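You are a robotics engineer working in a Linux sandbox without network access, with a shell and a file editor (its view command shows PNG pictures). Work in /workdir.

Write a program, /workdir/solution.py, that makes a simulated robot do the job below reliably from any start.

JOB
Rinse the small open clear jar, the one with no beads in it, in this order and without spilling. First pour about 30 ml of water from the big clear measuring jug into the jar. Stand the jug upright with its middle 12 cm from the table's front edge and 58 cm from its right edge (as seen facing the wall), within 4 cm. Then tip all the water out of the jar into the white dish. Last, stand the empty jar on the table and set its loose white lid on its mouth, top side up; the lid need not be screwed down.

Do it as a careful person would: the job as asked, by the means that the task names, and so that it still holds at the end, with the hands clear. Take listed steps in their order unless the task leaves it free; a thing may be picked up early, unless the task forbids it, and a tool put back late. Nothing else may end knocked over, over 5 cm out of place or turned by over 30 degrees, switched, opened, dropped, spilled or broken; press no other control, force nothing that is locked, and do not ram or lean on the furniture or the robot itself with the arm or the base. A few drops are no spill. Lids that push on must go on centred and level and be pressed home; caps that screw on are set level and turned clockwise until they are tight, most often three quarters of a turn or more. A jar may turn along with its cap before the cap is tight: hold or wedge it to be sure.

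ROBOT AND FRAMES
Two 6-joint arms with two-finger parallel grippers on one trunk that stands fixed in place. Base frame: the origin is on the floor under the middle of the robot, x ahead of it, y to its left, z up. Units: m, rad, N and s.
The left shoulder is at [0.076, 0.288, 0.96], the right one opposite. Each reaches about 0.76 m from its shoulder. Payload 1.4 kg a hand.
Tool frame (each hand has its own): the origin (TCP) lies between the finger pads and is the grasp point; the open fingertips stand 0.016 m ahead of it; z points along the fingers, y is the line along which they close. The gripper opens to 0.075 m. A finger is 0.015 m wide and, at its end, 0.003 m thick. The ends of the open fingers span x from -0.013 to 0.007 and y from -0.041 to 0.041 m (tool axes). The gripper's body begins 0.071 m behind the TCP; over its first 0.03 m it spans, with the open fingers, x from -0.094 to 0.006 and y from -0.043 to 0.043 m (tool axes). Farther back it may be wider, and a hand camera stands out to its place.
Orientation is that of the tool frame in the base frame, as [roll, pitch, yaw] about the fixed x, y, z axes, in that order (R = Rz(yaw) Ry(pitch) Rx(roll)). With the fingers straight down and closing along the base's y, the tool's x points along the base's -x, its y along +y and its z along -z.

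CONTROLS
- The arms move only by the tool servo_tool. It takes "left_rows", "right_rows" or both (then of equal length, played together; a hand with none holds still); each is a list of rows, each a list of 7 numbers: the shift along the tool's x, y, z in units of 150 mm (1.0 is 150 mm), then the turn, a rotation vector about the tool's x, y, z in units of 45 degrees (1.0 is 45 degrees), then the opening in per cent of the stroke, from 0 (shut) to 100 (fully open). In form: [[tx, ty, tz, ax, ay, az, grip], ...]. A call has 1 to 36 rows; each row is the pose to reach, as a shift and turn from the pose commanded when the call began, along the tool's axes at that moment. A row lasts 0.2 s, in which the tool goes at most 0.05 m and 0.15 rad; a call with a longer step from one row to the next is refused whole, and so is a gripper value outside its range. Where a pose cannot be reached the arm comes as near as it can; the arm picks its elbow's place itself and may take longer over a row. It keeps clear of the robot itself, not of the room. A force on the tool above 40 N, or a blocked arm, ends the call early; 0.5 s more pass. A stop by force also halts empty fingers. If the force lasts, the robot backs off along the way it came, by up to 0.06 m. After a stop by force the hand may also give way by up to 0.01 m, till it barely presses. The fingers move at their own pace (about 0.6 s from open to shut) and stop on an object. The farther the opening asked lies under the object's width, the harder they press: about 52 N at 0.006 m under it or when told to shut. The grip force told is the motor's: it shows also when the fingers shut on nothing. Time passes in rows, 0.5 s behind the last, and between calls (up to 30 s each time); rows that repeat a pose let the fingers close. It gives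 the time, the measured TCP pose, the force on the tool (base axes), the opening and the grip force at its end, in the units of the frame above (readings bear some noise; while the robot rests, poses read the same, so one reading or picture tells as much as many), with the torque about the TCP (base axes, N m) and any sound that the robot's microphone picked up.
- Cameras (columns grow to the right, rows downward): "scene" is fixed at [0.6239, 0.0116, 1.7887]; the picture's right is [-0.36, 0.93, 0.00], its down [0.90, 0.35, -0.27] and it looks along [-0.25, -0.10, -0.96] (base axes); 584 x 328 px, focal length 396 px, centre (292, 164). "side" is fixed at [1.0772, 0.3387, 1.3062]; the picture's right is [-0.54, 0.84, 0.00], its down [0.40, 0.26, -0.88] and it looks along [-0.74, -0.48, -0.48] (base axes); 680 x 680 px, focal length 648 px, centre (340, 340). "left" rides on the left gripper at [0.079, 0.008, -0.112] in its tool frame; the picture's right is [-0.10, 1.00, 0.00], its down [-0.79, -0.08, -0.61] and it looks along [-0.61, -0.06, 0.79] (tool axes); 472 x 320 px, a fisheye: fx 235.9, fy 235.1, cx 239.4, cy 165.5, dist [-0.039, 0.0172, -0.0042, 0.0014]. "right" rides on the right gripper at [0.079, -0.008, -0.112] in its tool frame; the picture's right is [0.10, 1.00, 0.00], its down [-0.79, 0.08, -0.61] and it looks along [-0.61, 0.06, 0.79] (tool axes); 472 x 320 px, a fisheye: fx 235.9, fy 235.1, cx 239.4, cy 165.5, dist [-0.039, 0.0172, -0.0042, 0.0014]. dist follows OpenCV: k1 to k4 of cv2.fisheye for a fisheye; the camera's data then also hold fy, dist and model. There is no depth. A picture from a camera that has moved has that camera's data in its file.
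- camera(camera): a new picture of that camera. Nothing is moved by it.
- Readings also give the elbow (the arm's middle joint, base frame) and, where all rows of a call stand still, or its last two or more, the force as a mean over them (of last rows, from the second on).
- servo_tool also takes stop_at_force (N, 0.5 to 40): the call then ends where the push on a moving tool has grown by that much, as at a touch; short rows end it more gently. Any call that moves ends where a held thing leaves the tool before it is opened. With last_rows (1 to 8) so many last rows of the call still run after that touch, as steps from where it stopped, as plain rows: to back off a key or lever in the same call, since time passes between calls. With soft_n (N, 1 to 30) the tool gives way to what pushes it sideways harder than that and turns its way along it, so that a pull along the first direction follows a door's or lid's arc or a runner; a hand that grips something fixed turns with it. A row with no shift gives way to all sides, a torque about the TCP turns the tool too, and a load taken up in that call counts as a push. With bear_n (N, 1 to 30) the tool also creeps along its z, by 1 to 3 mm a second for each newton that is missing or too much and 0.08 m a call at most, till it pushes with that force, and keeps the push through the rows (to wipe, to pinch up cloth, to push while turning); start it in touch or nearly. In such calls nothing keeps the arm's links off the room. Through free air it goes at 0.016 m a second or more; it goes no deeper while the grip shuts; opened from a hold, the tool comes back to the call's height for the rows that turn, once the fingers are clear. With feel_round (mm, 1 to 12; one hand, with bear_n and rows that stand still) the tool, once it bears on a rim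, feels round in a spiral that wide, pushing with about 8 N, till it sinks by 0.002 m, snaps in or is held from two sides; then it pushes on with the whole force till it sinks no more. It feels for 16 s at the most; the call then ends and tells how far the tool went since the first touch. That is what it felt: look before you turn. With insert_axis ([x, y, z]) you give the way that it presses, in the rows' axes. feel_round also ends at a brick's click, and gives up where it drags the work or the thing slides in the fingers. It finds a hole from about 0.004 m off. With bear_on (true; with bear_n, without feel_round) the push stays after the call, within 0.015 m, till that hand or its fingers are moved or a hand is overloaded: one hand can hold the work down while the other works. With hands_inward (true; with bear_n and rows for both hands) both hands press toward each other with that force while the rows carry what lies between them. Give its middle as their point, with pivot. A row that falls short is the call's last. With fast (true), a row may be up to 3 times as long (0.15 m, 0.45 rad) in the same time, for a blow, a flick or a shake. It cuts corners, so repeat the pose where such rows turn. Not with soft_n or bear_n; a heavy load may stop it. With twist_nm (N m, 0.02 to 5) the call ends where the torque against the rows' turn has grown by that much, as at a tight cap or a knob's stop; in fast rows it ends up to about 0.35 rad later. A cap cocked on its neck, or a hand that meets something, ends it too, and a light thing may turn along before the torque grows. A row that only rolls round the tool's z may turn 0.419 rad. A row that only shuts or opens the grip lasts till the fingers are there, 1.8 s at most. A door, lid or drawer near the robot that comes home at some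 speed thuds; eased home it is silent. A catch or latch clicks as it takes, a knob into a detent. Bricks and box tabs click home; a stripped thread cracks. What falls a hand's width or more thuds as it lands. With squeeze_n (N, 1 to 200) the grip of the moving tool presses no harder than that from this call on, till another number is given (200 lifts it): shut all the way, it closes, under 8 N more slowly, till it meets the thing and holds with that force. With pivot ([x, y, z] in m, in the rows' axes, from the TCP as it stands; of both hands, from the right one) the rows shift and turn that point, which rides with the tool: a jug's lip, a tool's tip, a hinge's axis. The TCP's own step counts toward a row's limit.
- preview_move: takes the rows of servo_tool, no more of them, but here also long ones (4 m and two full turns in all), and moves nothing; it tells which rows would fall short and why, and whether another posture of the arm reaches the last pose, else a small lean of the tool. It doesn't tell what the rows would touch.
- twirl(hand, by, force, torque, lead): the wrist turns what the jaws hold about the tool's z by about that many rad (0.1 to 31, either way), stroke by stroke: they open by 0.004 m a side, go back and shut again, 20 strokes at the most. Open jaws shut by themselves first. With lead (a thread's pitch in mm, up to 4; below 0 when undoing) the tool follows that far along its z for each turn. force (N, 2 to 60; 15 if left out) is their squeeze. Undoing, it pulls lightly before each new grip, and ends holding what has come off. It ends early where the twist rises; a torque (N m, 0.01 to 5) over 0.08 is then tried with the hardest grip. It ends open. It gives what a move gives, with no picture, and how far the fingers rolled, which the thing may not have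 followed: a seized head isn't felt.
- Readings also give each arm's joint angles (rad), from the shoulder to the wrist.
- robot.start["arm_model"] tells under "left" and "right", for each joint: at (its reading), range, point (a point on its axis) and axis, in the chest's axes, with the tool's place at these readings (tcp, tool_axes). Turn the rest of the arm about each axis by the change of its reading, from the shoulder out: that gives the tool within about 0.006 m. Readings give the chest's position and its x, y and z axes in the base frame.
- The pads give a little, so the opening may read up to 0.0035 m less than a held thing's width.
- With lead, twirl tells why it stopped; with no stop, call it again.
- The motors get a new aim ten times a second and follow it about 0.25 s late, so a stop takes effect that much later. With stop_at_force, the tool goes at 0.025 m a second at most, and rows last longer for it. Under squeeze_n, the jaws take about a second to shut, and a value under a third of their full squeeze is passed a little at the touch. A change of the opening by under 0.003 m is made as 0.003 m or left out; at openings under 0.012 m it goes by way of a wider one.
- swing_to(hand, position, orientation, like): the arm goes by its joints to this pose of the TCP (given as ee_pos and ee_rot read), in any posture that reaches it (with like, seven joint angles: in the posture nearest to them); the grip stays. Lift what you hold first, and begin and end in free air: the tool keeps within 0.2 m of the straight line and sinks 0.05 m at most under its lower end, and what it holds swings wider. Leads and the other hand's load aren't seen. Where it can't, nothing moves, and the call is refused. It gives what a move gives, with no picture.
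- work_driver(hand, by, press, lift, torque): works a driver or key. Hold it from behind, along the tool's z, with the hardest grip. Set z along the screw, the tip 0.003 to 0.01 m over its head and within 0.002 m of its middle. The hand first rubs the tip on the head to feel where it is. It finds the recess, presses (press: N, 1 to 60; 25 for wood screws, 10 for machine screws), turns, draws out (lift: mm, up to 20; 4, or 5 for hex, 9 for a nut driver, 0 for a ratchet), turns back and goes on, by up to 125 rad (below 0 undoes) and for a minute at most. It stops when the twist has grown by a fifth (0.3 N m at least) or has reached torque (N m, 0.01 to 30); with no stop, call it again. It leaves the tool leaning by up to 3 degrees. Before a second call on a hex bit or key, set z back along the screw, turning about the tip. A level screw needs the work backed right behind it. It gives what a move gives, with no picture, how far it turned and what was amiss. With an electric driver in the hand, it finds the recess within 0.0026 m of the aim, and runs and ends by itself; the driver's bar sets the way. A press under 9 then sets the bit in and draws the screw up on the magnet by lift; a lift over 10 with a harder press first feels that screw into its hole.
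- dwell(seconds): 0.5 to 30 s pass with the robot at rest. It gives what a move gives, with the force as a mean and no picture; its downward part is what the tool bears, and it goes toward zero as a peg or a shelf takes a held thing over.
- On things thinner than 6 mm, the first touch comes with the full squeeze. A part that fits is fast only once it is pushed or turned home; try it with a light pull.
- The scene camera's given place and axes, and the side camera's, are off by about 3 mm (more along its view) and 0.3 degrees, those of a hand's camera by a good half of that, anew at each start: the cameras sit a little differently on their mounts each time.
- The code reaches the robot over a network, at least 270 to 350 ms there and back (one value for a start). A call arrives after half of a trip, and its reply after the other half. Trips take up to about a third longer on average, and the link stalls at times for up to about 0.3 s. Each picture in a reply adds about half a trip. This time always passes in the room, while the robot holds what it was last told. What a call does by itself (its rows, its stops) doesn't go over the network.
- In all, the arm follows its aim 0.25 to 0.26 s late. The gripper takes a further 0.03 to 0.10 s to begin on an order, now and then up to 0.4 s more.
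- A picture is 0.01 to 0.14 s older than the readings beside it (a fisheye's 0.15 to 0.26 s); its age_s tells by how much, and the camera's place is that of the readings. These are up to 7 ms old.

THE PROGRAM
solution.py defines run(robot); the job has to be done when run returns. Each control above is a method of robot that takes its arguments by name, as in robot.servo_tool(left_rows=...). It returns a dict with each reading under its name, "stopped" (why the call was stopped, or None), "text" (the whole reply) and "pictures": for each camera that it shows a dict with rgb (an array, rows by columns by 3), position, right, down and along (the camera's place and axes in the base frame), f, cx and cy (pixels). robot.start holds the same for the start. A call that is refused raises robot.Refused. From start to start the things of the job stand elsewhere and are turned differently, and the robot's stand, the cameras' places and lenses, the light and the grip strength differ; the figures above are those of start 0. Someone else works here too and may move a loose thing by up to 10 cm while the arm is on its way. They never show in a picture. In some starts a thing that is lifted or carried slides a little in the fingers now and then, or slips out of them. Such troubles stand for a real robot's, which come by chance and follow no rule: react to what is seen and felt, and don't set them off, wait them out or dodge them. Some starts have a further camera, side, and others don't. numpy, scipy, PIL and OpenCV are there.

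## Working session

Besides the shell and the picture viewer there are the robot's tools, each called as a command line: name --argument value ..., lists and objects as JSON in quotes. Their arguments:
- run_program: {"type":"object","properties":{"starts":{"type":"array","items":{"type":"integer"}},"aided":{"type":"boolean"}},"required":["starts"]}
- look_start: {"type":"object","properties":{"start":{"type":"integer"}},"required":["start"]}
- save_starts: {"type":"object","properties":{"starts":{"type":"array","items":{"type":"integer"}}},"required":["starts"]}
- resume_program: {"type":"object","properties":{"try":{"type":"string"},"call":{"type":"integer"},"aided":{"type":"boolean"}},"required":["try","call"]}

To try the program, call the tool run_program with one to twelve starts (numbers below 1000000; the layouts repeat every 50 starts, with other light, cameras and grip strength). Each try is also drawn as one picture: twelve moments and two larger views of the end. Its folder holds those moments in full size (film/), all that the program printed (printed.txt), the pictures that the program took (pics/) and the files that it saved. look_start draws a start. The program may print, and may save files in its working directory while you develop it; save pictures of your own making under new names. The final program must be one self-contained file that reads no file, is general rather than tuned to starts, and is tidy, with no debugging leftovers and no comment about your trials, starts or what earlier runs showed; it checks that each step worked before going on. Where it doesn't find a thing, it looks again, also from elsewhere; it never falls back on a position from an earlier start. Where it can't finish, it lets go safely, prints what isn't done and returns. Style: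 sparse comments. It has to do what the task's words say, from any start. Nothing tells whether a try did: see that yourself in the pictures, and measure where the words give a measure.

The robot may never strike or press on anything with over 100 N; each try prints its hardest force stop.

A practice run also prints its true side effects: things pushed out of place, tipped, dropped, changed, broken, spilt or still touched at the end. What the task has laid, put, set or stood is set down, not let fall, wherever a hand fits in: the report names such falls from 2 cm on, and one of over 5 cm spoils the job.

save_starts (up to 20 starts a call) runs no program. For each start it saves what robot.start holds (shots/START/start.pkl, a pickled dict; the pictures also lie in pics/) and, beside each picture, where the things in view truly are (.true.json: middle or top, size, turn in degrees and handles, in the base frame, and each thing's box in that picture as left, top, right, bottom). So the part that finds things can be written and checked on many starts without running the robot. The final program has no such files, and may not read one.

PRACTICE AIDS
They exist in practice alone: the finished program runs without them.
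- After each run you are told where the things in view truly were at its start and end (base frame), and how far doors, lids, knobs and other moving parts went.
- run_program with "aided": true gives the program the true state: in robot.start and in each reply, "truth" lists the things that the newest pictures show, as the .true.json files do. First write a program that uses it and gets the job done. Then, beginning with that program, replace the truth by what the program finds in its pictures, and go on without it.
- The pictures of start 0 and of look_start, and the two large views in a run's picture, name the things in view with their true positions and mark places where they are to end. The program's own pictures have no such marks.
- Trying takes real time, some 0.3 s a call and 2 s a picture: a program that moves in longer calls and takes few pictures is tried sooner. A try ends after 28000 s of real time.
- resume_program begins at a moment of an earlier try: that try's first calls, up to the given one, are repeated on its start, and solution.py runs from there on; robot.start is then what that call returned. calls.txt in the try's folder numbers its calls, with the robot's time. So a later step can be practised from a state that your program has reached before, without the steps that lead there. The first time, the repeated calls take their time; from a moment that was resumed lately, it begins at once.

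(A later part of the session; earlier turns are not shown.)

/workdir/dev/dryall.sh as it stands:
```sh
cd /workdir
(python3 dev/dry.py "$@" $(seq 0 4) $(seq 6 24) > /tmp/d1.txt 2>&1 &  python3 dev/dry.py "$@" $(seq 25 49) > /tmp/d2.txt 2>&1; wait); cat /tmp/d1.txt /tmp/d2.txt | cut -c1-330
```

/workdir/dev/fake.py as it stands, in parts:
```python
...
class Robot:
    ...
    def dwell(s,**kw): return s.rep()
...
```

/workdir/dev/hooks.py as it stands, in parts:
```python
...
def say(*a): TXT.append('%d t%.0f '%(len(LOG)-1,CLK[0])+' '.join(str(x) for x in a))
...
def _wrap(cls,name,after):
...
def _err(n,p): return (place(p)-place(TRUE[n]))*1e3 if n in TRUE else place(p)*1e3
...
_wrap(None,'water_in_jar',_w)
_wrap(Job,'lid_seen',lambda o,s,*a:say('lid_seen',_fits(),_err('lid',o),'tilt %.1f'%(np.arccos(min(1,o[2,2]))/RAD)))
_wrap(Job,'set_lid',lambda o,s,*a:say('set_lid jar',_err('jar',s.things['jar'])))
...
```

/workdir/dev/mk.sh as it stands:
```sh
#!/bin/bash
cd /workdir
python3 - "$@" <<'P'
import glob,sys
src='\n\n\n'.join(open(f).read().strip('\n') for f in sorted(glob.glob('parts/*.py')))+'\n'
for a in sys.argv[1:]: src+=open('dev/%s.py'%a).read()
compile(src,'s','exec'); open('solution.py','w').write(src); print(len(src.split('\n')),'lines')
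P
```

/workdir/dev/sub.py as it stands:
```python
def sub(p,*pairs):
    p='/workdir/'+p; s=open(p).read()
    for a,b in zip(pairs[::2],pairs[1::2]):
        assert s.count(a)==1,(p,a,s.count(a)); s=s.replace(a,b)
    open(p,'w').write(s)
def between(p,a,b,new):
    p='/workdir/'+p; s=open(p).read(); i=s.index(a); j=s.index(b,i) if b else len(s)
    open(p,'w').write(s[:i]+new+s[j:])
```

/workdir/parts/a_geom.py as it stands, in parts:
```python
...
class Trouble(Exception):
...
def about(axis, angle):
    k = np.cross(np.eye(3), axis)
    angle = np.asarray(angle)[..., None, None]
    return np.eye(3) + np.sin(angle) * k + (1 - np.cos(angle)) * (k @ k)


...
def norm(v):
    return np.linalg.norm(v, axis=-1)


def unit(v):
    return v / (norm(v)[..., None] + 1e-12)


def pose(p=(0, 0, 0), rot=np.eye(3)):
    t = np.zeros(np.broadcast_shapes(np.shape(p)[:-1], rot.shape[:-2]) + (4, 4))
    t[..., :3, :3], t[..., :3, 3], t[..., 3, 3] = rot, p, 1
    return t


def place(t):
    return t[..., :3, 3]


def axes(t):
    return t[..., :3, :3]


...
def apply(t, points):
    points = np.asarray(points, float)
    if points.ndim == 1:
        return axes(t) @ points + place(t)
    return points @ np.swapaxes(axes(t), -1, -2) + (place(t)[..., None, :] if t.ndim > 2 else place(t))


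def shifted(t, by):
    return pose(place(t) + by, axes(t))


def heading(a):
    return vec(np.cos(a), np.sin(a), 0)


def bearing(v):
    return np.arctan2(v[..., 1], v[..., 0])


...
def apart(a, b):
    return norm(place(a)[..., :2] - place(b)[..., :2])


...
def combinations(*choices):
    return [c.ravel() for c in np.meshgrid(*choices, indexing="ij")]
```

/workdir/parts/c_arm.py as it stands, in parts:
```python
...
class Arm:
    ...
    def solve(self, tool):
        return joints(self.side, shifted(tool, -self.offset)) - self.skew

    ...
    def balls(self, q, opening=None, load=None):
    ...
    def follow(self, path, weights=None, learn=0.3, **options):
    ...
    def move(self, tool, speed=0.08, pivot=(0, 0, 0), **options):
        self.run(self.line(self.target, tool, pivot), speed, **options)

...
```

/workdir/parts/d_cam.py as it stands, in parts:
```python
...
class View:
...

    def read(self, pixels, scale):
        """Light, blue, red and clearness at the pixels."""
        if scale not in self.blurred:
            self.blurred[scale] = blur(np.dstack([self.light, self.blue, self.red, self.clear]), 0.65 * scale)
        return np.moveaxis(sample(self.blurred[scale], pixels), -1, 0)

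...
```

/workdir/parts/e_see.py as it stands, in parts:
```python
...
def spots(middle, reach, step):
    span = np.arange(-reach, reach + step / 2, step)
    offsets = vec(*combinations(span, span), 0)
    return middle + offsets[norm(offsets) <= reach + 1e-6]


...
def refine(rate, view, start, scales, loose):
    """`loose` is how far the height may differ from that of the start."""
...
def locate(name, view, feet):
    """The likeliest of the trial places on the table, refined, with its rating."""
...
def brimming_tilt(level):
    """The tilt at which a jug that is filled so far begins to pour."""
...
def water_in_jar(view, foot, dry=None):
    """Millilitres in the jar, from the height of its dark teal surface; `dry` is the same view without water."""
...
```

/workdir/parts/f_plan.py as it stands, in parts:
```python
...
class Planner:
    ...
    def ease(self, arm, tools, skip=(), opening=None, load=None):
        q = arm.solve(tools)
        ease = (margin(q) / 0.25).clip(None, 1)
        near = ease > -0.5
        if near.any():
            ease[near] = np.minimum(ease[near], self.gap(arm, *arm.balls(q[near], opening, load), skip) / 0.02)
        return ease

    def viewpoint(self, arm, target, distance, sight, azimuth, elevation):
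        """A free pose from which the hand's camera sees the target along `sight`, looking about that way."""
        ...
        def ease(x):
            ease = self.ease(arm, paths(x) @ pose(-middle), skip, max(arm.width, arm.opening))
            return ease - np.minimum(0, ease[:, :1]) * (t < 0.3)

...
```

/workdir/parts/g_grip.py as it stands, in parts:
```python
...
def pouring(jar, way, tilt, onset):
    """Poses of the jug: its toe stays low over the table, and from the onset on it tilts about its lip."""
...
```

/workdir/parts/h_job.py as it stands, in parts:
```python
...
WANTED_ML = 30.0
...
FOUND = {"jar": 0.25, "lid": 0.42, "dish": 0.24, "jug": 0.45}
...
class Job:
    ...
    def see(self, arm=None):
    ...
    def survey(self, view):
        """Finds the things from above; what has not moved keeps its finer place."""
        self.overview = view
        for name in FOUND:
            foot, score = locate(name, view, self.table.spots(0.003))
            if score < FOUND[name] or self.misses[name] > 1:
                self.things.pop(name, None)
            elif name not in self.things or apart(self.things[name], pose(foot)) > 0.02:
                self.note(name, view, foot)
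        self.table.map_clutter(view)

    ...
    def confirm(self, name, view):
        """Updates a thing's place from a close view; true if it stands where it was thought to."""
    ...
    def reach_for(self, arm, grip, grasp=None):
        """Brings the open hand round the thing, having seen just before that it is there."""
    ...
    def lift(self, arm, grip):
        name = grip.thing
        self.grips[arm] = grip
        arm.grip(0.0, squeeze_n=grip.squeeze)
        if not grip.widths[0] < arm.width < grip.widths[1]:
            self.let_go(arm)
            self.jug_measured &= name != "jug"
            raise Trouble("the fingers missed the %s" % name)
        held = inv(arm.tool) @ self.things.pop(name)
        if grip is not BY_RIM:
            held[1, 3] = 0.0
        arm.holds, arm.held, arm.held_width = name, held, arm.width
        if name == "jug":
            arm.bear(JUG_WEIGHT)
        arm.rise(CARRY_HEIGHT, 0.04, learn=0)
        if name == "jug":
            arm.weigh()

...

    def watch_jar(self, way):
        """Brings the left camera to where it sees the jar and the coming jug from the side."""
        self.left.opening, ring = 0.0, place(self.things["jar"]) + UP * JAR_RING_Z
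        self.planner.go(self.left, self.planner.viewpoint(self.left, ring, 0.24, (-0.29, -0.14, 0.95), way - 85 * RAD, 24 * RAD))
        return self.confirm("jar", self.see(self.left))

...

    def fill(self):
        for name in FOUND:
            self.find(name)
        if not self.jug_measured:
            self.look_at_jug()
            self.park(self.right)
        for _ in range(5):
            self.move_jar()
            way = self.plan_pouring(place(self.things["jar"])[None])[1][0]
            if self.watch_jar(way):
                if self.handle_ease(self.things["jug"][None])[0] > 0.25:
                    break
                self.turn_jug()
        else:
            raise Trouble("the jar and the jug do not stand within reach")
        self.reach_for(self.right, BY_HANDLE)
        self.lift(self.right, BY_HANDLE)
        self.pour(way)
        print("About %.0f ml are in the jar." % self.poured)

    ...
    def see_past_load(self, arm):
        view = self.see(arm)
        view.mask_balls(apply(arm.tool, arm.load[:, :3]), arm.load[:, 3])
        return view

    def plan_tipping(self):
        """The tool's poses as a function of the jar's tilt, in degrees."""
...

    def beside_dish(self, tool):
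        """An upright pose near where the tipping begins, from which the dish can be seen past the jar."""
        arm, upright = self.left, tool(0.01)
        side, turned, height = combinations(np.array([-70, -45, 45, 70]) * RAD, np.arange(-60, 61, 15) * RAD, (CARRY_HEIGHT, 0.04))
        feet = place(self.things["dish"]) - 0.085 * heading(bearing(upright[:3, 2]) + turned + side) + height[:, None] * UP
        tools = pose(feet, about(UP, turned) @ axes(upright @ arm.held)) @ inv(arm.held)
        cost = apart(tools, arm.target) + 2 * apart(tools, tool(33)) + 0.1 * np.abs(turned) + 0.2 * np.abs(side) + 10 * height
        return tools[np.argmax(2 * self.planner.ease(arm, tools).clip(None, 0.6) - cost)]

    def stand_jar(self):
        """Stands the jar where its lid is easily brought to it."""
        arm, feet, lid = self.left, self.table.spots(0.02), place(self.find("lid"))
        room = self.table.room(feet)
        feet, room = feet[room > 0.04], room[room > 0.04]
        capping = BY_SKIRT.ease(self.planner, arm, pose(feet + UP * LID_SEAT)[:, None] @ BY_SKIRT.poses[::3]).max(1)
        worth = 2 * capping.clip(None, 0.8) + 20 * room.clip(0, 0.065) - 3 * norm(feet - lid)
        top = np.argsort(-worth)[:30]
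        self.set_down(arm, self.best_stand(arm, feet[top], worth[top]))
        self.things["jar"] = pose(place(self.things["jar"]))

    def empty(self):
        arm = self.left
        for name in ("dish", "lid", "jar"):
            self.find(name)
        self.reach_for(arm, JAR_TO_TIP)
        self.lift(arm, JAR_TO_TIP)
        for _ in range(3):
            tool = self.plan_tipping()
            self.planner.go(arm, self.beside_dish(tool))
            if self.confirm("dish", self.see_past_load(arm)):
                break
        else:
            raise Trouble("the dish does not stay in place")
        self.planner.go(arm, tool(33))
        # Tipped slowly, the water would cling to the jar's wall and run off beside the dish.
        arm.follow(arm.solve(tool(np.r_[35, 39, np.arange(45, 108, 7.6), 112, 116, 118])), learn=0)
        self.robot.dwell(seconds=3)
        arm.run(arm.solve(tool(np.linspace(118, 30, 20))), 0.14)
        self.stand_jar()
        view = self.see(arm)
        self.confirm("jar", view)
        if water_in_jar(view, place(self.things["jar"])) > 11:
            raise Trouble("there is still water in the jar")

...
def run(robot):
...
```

```bash
cd /workdir; python3 - <<'E'
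exec(open('dev/sub.py').read())
p='parts/h_job.py'
sub(p,'''                self.things.pop(name, None)
''','''                self.things.pop(name, None)
                self.misses[name] = 0
''')
between(p,'    def watch_jar(self, way):','    def fill(self):','''    def look_down_at(self, name, arm):
        arm.opening, middle = 0.0, place(self.things[name]) + 0.03 * UP
        azimuth = bearing(middle - BASES[arm.side])
        self.planner.go(arm, self.planner.viewpoint(arm, middle, 0.24, (-0.29, 0.0, 0.95), azimuth, 70 * RAD))
        return self.confirm(name, self.see(arm))

    def watch_jar(self, way):
        """Brings the left camera to where it sees the jar and the coming jug from the side."""
        arm = self.left
        if not self.look_down_at("jar", arm):
            return False
        foot = place(self.things["jar"])
        self.planner.go(arm, self.planner.viewpoint(arm, foot + UP * JAR_RING_Z, 0.24, (-0.29, -0.14, 0.95), way - 85 * RAD, 24 * RAD))
        view = self.see(arm)
        if not self.confirm("jar", view):
            return False
        ring = place(self.things["jar"]) + UP * JAR_RING_Z
        self.things["jar"] = shifted(self.things["jar"], view.onto_plane(ring, foot, heading(way + np.pi / 2)))
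        return True

    def watch_jug(self, jar):
        """Corrects the jug's pose in the right hand, whose fingers leave it free to slide in their middle plane only."""
        arm, view = self.right, self.see(self.left)
        thought, grip = arm.tool @ arm.held, place(inv(arm.held))
        spread = np.array([0.005, 0.003, 0.005, 0.0, 0.04, 0.0])
        slides = np.array([0, 1, 2])
        starts = [shifted(thought, -0.006 * slide * UP) @ pose(grip, about(Y, 5 * RAD * slide)) @ pose(-grip) for slide in slides]
        fits = [fit(rate_jug_edges, view, start, spread, (3.0, 2.0, 1.0), grip) for start in starts]
        seen, score = fits[np.argmax([score for _, score in fits] - 0.03 * slides)]
        if score < 0.3:
            raise Trouble("the jug was not seen beside the jar")
        arm.held = inv(arm.tool) @ shifted(seen, view.onto_plane(apply(seen, JUG_LIP), place(arm.tool), arm.tool[:3, 1]))
        if locate("jar", view, spots(jar, 0.006, 0.002))[1] < 0.7 * FOUND["jar"]:
            raise Trouble("the jar has been moved")
        return view

    def pour(self, way):
        arm, onset = self.right, brimming_tilt(self.level)
        jar = place(self.things["jar"])

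        def tool(tilt):
            return pouring(jar, way, tilt, onset) @ inv(arm.held)

        self.planner.go(arm, tool(FIRST_TILT))
        tilt, dry = FIRST_TILT, self.watch_jug(jar)
        for end in onset - np.array([22, 9, 4]) * RAD:
            arm.run(arm.solve(tool(np.linspace(tilt, end, 8)[1:])), 0.06, learn=0.5)
            tilt, dry = end, self.watch_jug(jar)
        foot, dry = refine(rate_jar, dry, jar, (1.0,), 0.003)[0], None if self.poured else dry
        for _ in range(3):
            rise = 0.0
            for _ in range(60):
                if self.poured + 1.3 * rise >= WANTED_ML - 3 or tilt > onset + 12 * RAD:
                    break
                tilt += 0.05 * RAD * max(0, (9 if self.poured < 5 else 6) - rise)
                arm.follow([arm.solve(tool(tilt))], learn=0.15 * (self.poured == 0))
                self.poured, before = water_in_jar(self.see(self.left), foot, dry), self.poured
                rise = max(0, self.poured - before)
            arm.follow(arm.solve(tool(tilt - np.array([3, 5]) * RAD)), learn=0)
            self.robot.dwell(seconds=1.5)
            self.poured = water_in_jar(self.see(self.left), foot, dry)
            if self.poured > WANTED_ML - 5:
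                break
            tilt -= 1.0 * RAD
            arm.move(tool(tilt), 0.02, apply(arm.held, JUG_LIP), learn=0)
        arm.run(arm.solve(tool(np.linspace(tilt - 6 * RAD, FIRST_TILT, 12))), 0.08)
        if self.poured < WANTED_ML - 6:
            raise Trouble("too little water ran into the jar")

''')
sub(p,'''        if grip is not BY_RIM:
            held[1, 3] = 0.0
''','''        if grip is BY_HANDLE:
            held = inv(pose(place(inv(held)) * [1, 0, 1], axes(grip.poses[0])))
        elif grip is not BY_RIM:
            held[1, 3] = 0.0
''')
between(p,'    def beside_dish(self, tool):','    def stand_jar(self):','''    def beside_dish(self, tool):
        """An upright pose near where the tipping begins that leaves the dish in the fixed camera's sight."""
        arm, upright, dish = self.left, tool(0.01), place(self.things["dish"])
        side, turned = combinations(np.arange(-90, 91, 15) * RAD, np.arange(-60, 61, 15) * RAD)
        feet = dish - 0.088 * heading(bearing(upright[:3, 2]) + turned + side) + CARRY_HEIGHT * UP
        tools = pose(feet, about(UP, turned) @ axes(upright @ arm.held)) @ inv(arm.held)
        centres, radii = arm.balls(arm.solve(tools))
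        in_sight = (norm(np.cross(centres - dish, unit(place(self.overview.at) - dish))) - radii).min(-1).clip(None, 0.045)
        cost = apart(tools, arm.target) + 2 * apart(tools, tool(33)) + 0.1 * np.abs(turned) + 0.1 * np.abs(side)
        return tools[np.argmax(2 * self.planner.ease(arm, tools).clip(None, 0.6) + 15 * in_sight - cost)]

''')
sub(p,'''        self.reach_for(arm, JAR_TO_TIP)
        self.lift(arm, JAR_TO_TIP)
        for _ in range(3):
            tool = self.plan_tipping()
            self.planner.go(arm, self.beside_dish(tool))
            if self.confirm("dish", self.see_past_load(arm)):
                break
''','''        self.look_down_at("dish", arm)
        self.reach_for(arm, JAR_TO_TIP)
        self.lift(arm, JAR_TO_TIP)
        for _ in range(3):
            tool, dish = self.plan_tipping(), self.things["dish"]
            self.planner.go(arm, self.beside_dish(tool))
            self.confirm("dish", self.see())
            if apart(dish, self.things["dish"]) < 0.014:
                self.things["dish"] = dish
                break
''')
sub('parts/d_cam.py','''    def read(self, pixels, scale):''','''    def onto_plane(self, point, anchor, normal):
        """The shift along the line of sight that takes a point into a plane."""
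        sight = point - place(self.at)
        return sight * ((anchor - point) @ normal) / (sight @ normal)

    def read(self, pixels, scale):''')
sub('dev/dry.py','''    q=np.zeros(6); mount=np.eye(4)
''','''    q=np.zeros(6); mount=np.eye(4); at=pose([0.62,0.01,1.79])
    def onto_plane(s,*a): return np.zeros(3)
''')
sub('dev/hooks.py',"_wrap(Job,'lid_seen'","_wrap(Job,'watch_jar',lambda o,s,*a:say('watch_jar',o,_err('jar',s.things['jar'])))\n_wrap(Job,'lid_seen'")
E
export OMP_NUM_THREADS=1; bash dev/dryall.sh; dev/mk.sh hooks
```

```text
0 lRJlc; 1 Jlc; 2 t270 p44 cpu6 rim jug jarl (high jar 39) lid []
3 RJlc; 4 lRJlc; 6 t289 p45 cpu5 jarl rim jug jarl (high jar 33) lid []
7 t281 p45 cpu6 jarl rim jug jarl (high jar 49) lid []
8 RJlc; 9 t287 p45 cpu6 jarl rim jug jarl (high jar 45) lid []
10 lRJlc; 11 lRJlc; 12 RJlc; 13 RJlc; 14 Jlc; 15 t220 p39 cpu3 jug jarl (high jar 47) lid []
16 lRJlc; 17 lRJlc; 18 lJlc; 19 RJlc; 20 t269 p44 cpu5 rim jug jarl (high jar 45) lid []
21 RJlc; 22 lJlc; 23 RJlc; 24 lRJlc; 25 lRJlc; 26 Jlc; 27 Jlc; 28 lRJlc; 29 RJlc; 30 lRJlc; 31 Jlc; 32 lJlc; 33 lRJlc; 34 t267 p44 cpu8 rim jug jarl (high jar 36) lid []
35 lRJlc; 36 lJlc; 37 lJlc; 38 RJlc; 39 lRJlc; 40 Jlc; 41 RJlc; 42 lJlc; 43 Jlc; 44 Jlc; 45 lRJlc; 46 t291 p45 cpu6 jarl rim jug jarl (high jar 36) lid []
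47 RJlc; 48 t328 p50 cpu6 jarr rim rim jug jarl (high jar 58) lid []
49 RJlc; 
1474 lines
```

run_program --starts '[1,0,21]' --aided true

```text
start 1: the program ran to its end; ended at 292 s after 138 calls; force stops 0; side effects: none; picture: runs/024_start1/film.png
truly, at the start (base frame, m): water jug middle [0.547, -0.219, 0.832], turned 180.0 degrees; spare bead jar middle [0.439, 0.116, 0.789], turned 56.0 degrees; work table top [0.7, 0.1, 0.76], turned -90.0 degrees; sorting dish middle [0.484, 0.358, 0.772], turned -95.0 degrees; jar lid middle [0.4, 0.2, 0.766], turned -90.0 degrees; sponge middle [0.63, -0.43, 0.776]; brass bangle middle [0.67, -0.32, 0.762], turned -90.0 degrees; steel bangle middle [0.7, -0.235, 0.762], turned -90.0 degrees; round-nose pliers handle middle [0.582, -0.005, 0.766], turned to -0.0 degrees (shut 0.0, open 15.0); round-nose pliers middle [0.607, -0.001, 0.766], turned -90.0 degrees; gift box lid middle [0.82, -0.26, 0.781], turned -90.0 degrees; gift box middle [0.82, -0.26, 0.773], turned -90.0 degrees; ear hook middle [0.642, 0.255, 0.761], turned -35.0 degrees
truly, at the end (base frame, m): water jug middle [0.423, -0.075, 0.832], turned -120.0 degrees; spare bead jar middle [0.44, 0.117, 0.789], turned -3.0 degrees; work table top [0.7, 0.1, 0.76], turned -90.0 degrees; sorting dish middle [0.484, 0.358, 0.772], turned -95.0 degrees; jar lid middle [0.463, 0.192, 0.766], turned 51.0 degrees
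truly, parts that move: round-nose pliers handle turns from 0 (shut) to 15 (open) degrees: -0 at the start, -0 to -0 on the way, -0 at the end; cleaner time key slides from 0 (shut) to 2 (open) mm: -0 at the start, -0 to -0 on the way, -0 at the end; cleaner lid turns from 0 (shut) to 100 (open) degrees: -0 at the start, -0 to -0 on the way, -0 at the end; cleaner start key slides from 0 (shut) to 2 (open) mm: -0 at the start, -0 to -0 on the way, -0 at the end; bead drop turns from -125 (shut) to 125 (open) degrees: -101.1 at the start, -101.1 to -101.1 on the way, -101.1 at the end; flat-nose pliers handle turns from 0 (shut) to 24 (open) degrees: -0 at the start, -0 to -0 on the way, -0 at the end
About 27 ml are in the jar.
Done.

start 0: the program ran to its end; ended at 359 s after 162 calls; force stops 0; side effects: none; picture: runs/024_start0/film.png
truly, at the start (base frame, m): water jug middle [0.561, -0.297, 0.832], turned -95.0 degrees; spare bead jar middle [0.619, 0.098, 0.789], turned -128.0 degrees; work table top [0.8, 0.0, 0.76], turned -90.0 degrees; sorting dish middle [0.476, 0.191, 0.772], turned -60.0 degrees; jar lid middle [0.5, 0.1, 0.766], turned -90.0 degrees
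truly, at the end (base frame, m): water jug middle [0.521, -0.171, 0.832], turned -142.0 degrees; spare bead jar middle [0.476, 0.017, 0.789], turned -114.0 degrees; work table top [0.8, 0.0, 0.76], turned -90.0 degrees; sorting dish middle [0.476, 0.191, 0.772], turned -60.0 degrees; jar lid middle [0.476, 0.017, 0.818], turned -129.0 degrees
truly, parts that move: round-nose pliers handle turns from 0 (shut) to 15 (open) degrees: -0 at the start, -0 to -0 on the way, -0 at the end; cleaner time key slides from 0 (shut) to 2 (open) mm: -0 at the start, -0 to -0 on the way, -0 at the end; bead drop turns from -125 (shut) to 125 (open) degrees: -101.1 at the start, -101.1 to -101.1 on the way, -101.1 at the end; bead drop turns from -125 (shut) to 125 (open) degrees: -101.1 at the start, -101.1 to -101.1 on the way, -101.1 at the end; bead drop turns from -125 (shut) to 125 (open) degrees: -67.2 at the start, -67.2 to -67.2 on the way, -67.2 at the end
About 30 ml are in the jar.
Done.

start 21: the program ran to its end; ended at 292 s after 141 calls; force stops 0; side effects: none; picture: runs/024_start21/film.png
truly, at the start (base frame, m): water jug middle [0.515, -0.294, 0.832], turned 174.0 degrees; spare bead jar middle [0.406, 0.016, 0.789], turned -177.0 degrees; work table top [0.75, 0.0, 0.76], turned -90.0 degrees; sorting dish middle [0.551, 0.139, 0.772], turned -110.0 degrees; jar lid middle [0.45, 0.1, 0.766], turned -90.0 degrees
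truly, at the end (base frame, m): water jug middle [0.472, -0.169, 0.832], turned -110.0 degrees; spare bead jar middle [0.431, 0.187, 0.789], turned -76.0 degrees; work table top [0.75, 0.0, 0.76], turned -90.0 degrees; sorting dish middle [0.551, 0.139, 0.772], turned -110.0 degrees; jar lid middle [0.431, 0.187, 0.818], turned -90.0 degrees
truly, parts that move: kitchen scale tare button slides from 0 (shut) to 2 (open) mm: -0 at the start, -0 to -0 on the way, -0 at the end; round-nose pliers handle turns from 0 (shut) to 15 (open) degrees: -0 at the start, -0 to -0 on the way, -0 at the end; cleaner time key slides from 0 (shut) to 2 (open) mm: -0 at the start, -0 to -0 on the way, -0 at the end; cleaner start key slides from 0 (shut) to 2 (open) mm: -0 at the start, -0 to -0 on the way, -0 at the end; bead drop turns from -125 (shut) to 125 (open) degrees: -101.1 at the start, -101.1 to -101.1 on the way, -101.1 at the end
About 32 ml are in the jar.
Done.
```

```bash
cd /workdir; for s in 1 0 21; do echo "--- $s"; grep -v ' ml 0.0' runs/024_start$s/log.txt | cut -c1-170; done
```

```text
--- 1
14 t34 survey {'jar': [-0.0, 1.0, 0.0], 'lid': [1.0, 1.0, -0.0], 'dish': [1.0, 1.0, -1.0], 'jug': [-3.0, 1.0, 0.0]}
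14 t34 skew [ 0.3 -0.2 -2.2] [-0.1  2.2 -2.2] edges 0.301 -0.648
16 t42 confirm jug True 0.58 [4.5 0.4 4.8]
18 t46 confirm jug True 0.59 [ 3.1 -2.5  3.9]
18 t46 jug [ 1.4 -1.6  1.7] yaw -0.4 level 0.0425 onset 59.5
19 t52 == end move_jar
21 t58 confirm jar True 0.48 [ 1.2 -4.  -1.3]
23 t62 confirm jar True 0.54 [-1.3 -3.8  2.2]
23 t62 watch_jar True [ 0.2 -5.   1.3]
26 t72 reach jug track [-2.1  0.2  0.3]
29 t78 lift jug right w 0.0197 weight 6.1 track [ 2.7 -0.   4. ]
31 t84 watch_jug [0.84, 0.77, 0.38] tilt 15.6 true 15.1 lip err [ 1.2 -3.7  4.1] true lip-jar [-29.9   0.6 148.6]
33 t90 watch_jug [0.86, 0.76, 0.49] tilt 37.1 true 36.5 lip err [ 2.4 -7.8  5. ] true lip-jar [-11.9   6.  116.2]
35 t94 watch_jug [0.85, 0.78, 0.53] tilt 50.9 true 49.3 lip err [ 0.3 -4.7  1.4] true lip-jar [-0.9  0.7 89.1]
37 t97 watch_jug [0.8, 0.71, 0.43] tilt 55.3 true 53.8 lip err [ 1.  -5.8  1.7] true lip-jar [ 2.2  3.1 79.4]
65 t120 ml 8.6 tilt 62.0 goal 61.8 true 61.3 [ 2.8  1.9 66.4]
67 t122 ml 11.6 tilt 62.0 goal 61.8 true 60.9 [ 3.7  1.2 67.2]
69 t124 ml 15.2 tilt 61.9 goal 62.0 true 60.9 [ 3.7  1.2 67.2]
71 t125 ml 15.8 tilt 61.9 goal 62.1 true 60.9 [ 3.7  1.2 67.2]
73 t127 ml 18.2 tilt 62.4 goal 62.4 true 61.8 [ 3.1  1.2 66.5]
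75 t128 ml 20.1 tilt 62.4 goal 62.5 true 61.4 [ 4.1  0.5 67.3]
77 t130 ml 23.4 tilt 62.5 goal 62.7 true 61.8 [ 3.1  1.2 66.5]
80 t134 ml 27.4 tilt 57.9 goal 57.7 true 57.1 [-0.2 -1.  67.2]
81 t141 == end fill
88 t161 set_down [424.  -62.8 760. ]
91 t171 confirm jug True 0.61 [-0.7 -0.2  0.4]
91 t171 == end stand_jug
93 t175 confirm dish True 0.63 [-0.6 -0.5  1.6]
95 t180 confirm jar True 0.42 [-2.5 -1.1  3.7]
96 t184 reach jar track [-1.9  2.1 -1.2]
98 t188 lift jar left w 0.0452 weight 0.0 track [-2.   1.9 -4.3]
100 t196 confirm dish True 0.60 [1.9 0.3 1.6]
108 t230 set_down [436. 120. 760.]
109 t230 confirm jar True 0.68 [-2.9 -5.3  1.9]
109 t230 == end empty
111 t236 confirm lid True 0.68 [-1.7 -1.7  1.9]
112 t240 reach lid track [ 0.3 -1.2  1.1]
113 t240 lid_seen [0.59] [-2.7 -0.9  2.3] tilt 0.1
115 t245 lift lid left w 0.0440 weight 0.0 track [-1.3 -0.6 -1.7]
117 t250 lid_seen [0.46] [-0.4 -2.2  3.3] tilt 1.2
118 t250 confirm jar True 0.55 [ 1.2 -3.4 -0.2]
123 t261 set_lid jar [-0.  -3.   1.8]
124 t261 lid_seen [0.75] [-0.6 -5.2  0.9] tilt 9.7
127 t270 lift lid left w 0.0440 weight 0.0 track [-1.1  1.  -2.8]
129 t273 lid_seen [0.36] [ 1.4 -4.2  1.3] tilt 2.6
130 t273 confirm jar True 0.56 [ 1.7 -3.5  0.8]
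135 t285 set_lid jar [-0.1 -2.3  1.7]
136 t285 lid_seen [0.45] [-21.2 -79.7  42.8] tilt 4.1
138 t292 == end cap
--- 0
13 t30 survey {'jar': [-3.0, 5.0, 0.0], 'lid': [-4.0, 5.0, -0.0], 'dish': [-4.0, 5.0, -0.0], 'jug': [-2.0, 1.0, 3.0]}
13 t30 skew [-2.6  0.6 -2.6] [-1.2 -1.3  0.9] edges 0.397 -0.746
15 t38 confirm jug True 0.61 [ 0.2 -0.  -1.1]
17 t42 confirm jug True 0.61 [ 2.7  0.8 -4.3]
17 t42 jug [ 0.8  1.2 -2. ] yaw 0.5 level 0.0362 onset 61.8
20 t56 confirm jar True 0.36 [ 1.9 -1.4  1.6]
21 t60 reach jar track [-1.4 -0.1  1. ]
23 t64 lift jar left w 0.0443 weight 0.0 track [-2.4  0.  -8.2]
27 t74 set_down [547. -50. 760.]
27 t74 == end move_jar
29 t76 confirm jar True 0.53 [-0.4 -6.3  3.9]
31 t80 confirm jar True 0.52 [ 1.6 -6.2  3. ]
31 t80 watch_jar True [ 1.2 -5.4  3.4]
34 t91 reach jug track [0.3 0.8 1.3]
37 t97 lift jug right w 0.0077 weight 5.8 track [1.3 1.8 0.2]
43 t116 set_down [ 593.  -281.4  757.5]
45 t121 confirm jug True 0.66 [ 2.7  3.1 -3.2]
47 t126 confirm jug True 0.61 [ 4.   0.2 -5.1]
47 t126 jug [ 0.8  1.7 -1.5] yaw -0.2 level 0.0370 onset 61.4
47 t126 == end turn_jug
47 t126 == end move_jar
49 t129 confirm jar True 0.41 [ 1.7 -4.3  2.7]
51 t132 confirm jar True 0.57 [ 1.2 -5.4  3.7]
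51 t132 watch_jar True [ 0.9 -4.7  4.1]
54 t141 reach jug track [-1.2  0.9 -1. ]
57 t147 lift jug right w 0.0196 weight 5.2 track [4.6 1.4 8.7]
59 t151 watch_jug [0.87, 0.75, 0.24] tilt 15.6 true 14.9 lip err [-2.3  6.8  3.6] true lip-jar [-29.9 -10.6 153. ]
61 t157 watch_jug [0.57, 0.52, 0.2] tilt 39.5 true 38.6 lip err [-4.1  6.3  5.8] true lip-jar [-13.5 -11.7 117. ]
63 t161 watch_jug [0.6, 0.53, 0.26] tilt 52.6 true 51.7 lip err [-3.8  7.5  4.4] true lip-jar [ -3.2 -12.   88.4]
65 t164 watch_jug [0.64, 0.52, 0.18] tilt 56.2 true 55.6 lip err [-6.5  8.7  6.4] true lip-jar [  1.6 -13.9  80.1]
91 t185 ml 9.6 tilt 63.1 goal 63.2 true 62.8 [  2.6 -15.   65.6]
93 t187 ml 13.2 tilt 63.1 goal 63.2 true 62.2 [  4.  -15.5  66.7]
95 t188 ml 13.9 tilt 63.1 goal 63.3 true 62.2 [  4.  -15.5  66.7]
97 t190 ml 14.2 tilt 63.7 goal 63.6 true 63.1 [  3.4 -15.4  66.2]
99 t192 ml 19.1 tilt 63.7 goal 63.9 true 63.1 [  3.4 -15.4  66.2]
101 t193 ml 23.4 tilt 63.7 goal 63.9 true 63.1 [  3.4 -15.4  66.2]
104 t197 ml 29.7 tilt 59.1 goal 58.9 true 59.4 [ -2.9 -16.   67. ]
105 t204 == end fill
112 t225 set_down [ 521.6 -162.1  760. ]
115 t234 confirm jug True 0.75 [-4.5 -0.   0.4]
115 t234 == end stand_jug
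117 t240 confirm dish True 0.63 [-0.4 -0.7  1.2]
119 t245 confirm jar True 0.48 [-0.4  0.5  4.8]
120 t249 reach jar track [-0.3  0.   1.5]
122 t253 lift jar left w 0.0451 weight 0.0 track [-1.9  0.1 -8.2]
124 t261 confirm dish True 0.52 [-4.   4.2  1.1]
132 t294 set_down [472.  20. 760.]
133 t294 confirm jar True 0.62 [ 0.9 -3.6  2.4]
133 t294 == end empty
135 t298 confirm lid True 0.69 [-0.4 -2.5  1.4]
136 t302 reach lid track [ 0.6 -0.9  2.9]
137 t302 lid_seen [0.72] [-0.4 -2.   1.4] tilt 0.0
139 t307 lift lid left w 0.0436 weight 0.0 track [-2.2 -0.  -5. ]
141 t311 lid_seen [0.48] [-0.3 -1.6  2.4] tilt 1.2
142 t311 confirm jar True 0.38 [ 0.3 -2.9  1.1]
147 t323 set_lid jar [ 0.2 -2.8  1.2]
148 t323 lid_seen [0.65] [-1.5 -2.   0.8] tilt 8.1
151 t332 lift lid left w 0.0436 weight 0.0 track [-0.8  1.  -5. ]
153 t337 lid_seen [0.36] [0.6 3.6 1.1] tilt 1.9
154 t337 confirm jar True 0.65 [-0.5 -2.2  2.3]
159 t349 set_lid jar [-0.5 -3.5  1.7]
160 t349 lid_seen [0.75] [-0.2 -3.9  1.3] tilt 2.6
162 t359 == end cap
--- 21
13 t31 survey {'jar': [-0.0, -3.0, 0.0], 'lid': [-1.0, -3.0, -0.0], 'dish': [-1.0, -4.0, -1.0], 'jug': [-2.0, -4.0, -0.0]}
13 t31 skew [-3.6  0.9  1.3] [-3.2  4.3 -3.5] edges 0.351 -0.746
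15 t38 confirm jug True 0.62 [ 4.9 -0.6 -2.1]
17 t42 confirm jug True 0.61 [ 2.6  1.8 -3.3]
17 t42 jug [2.  2.1 0.8] yaw -0.3 level 0.0353 onset 62.2
18 t49 == end move_jar
20 t55 confirm jar True 0.47 [ 0.1 -2.9 -0.8]
22 t60 confirm jar True 0.57 [ 4.4 -4.3 -0.4]
22 t60 watch_jar True [-0.  -3.8  1.6]
25 t70 reach jug track [0.5 0.6 1.2]
28 t76 lift jug right w 0.0192 weight 5.7 track [ 4.5 -0.1  7.1]
31 t87 watch_jug [0.81, 0.71, 0.24] tilt 16.4 true 15.0 lip err [-1.6 -0.9  1.5] true lip-jar [-22.1 -21.9 152.8]
33 t93 watch_jug [1.04, 0.98, 0.37] tilt 40.5 true 39.0 lip err [ 1.8 -2.4  1.2] true lip-jar [-12.7  -6.2 115.2]
35 t97 watch_jug [0.92, 0.84, 0.59] tilt 53.1 true 52.3 lip err [ 3.5 -3.   2.4] true lip-jar [-5.6  0.4 89.4]
37 t100 watch_jug [0.89, 0.83, 0.59] tilt 59.2 true 57.4 lip err [ 3.5 -4.   0.8] true lip-jar [-2.7  2.4 77.5]
67 t125 ml 7.6 tilt 64.8 goal 65.0 true 62.9 [ 0.2  7.3 69.5]
69 t127 ml 8.9 tilt 64.8 goal 65.0 true 62.9 [ 0.2  7.3 69.5]
71 t129 ml 13.5 tilt 65.4 goal 65.2 true 63.8 [ 0.4  6.1 68.9]
73 t130 ml 20.1 tilt 65.4 goal 65.3 true 64.4 [ 0.   5.7 67.7]
76 t134 ml 22.8 tilt 60.5 goal 60.3 true 59.0 [ 3.   1.4 72.7]
79 t139 ml 22.8 tilt 64.6 goal 64.6 true 62.9 [ 0.9  6.6 69.5]
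81 t141 ml 23.4 tilt 65.1 goal 64.9 true 63.5 [ 2.5  4.3 69.4]
83 t142 ml 21.5 tilt 65.1 goal 65.1 true 63.5 [ 2.5  4.3 70.4]
85 t144 ml 21.5 tilt 65.5 goal 65.4 true 64.4 [ 0.   5.7 67.7]
87 t146 ml 22.8 tilt 65.5 goal 65.7 true 63.5 [ 1.2  7.  71.3]
89 t148 ml 24.1 tilt 66.1 goal 66.0 true 64.2 [ 1.6  6.  70.2]
91 t149 ml 26.7 tilt 66.1 goal 66.2 true 64.4 [ 0.7  6.5 69.7]
94 t153 ml 32.3 tilt 61.5 goal 61.2 true 59.7 [ 3.3  1.8 71.4]
95 t161 == end fill
101 t178 set_down [ 473.1 -160.4  760. ]
105 t189 confirm jug True 0.59 [-0.7 -4.3  0.4]
105 t189 == end stand_jug
107 t196 confirm dish True 0.65 [-0.5 -0.1  0.8]
109 t200 confirm jar True 0.57 [ 2.9 -4.4  0.4]
110 t204 reach jar track [-2.6 -0.2 -1.2]
112 t208 lift jar left w 0.0440 weight 0.0 track [-3.7 -0.2 -5.1]
115 t220 confirm dish True 0.58 [-1.4 -3.4  0.8]
123 t251 set_down [426. 180. 760.]
124 t251 confirm jar True 0.60 [-1.2 -0.6  0.4]
124 t251 == end empty
126 t259 confirm lid True 0.70 [-1.2 -2.8  0.7]
127 t262 reach lid track [ 0.8 -0.1  2.9]
128 t262 lid_seen [0.68] [-0.9 -2.8 -0. ] tilt 0.0
130 t268 lift lid left w 0.0440 weight 0.0 track [-1.   1.1 -4.5]
132 t272 lid_seen [0.53] [ 0.2 -2.3 -0.9] tilt 0.8
133 t272 confirm jar True 0.52 [ 0.2 -2.5 -2.3]
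138 t284 set_lid jar [-0.6 -2.  -0.9]
139 t284 lid_seen [0.81] [-1.4 -2.2  1. ] tilt 2.5
141 t292 == end cap
```

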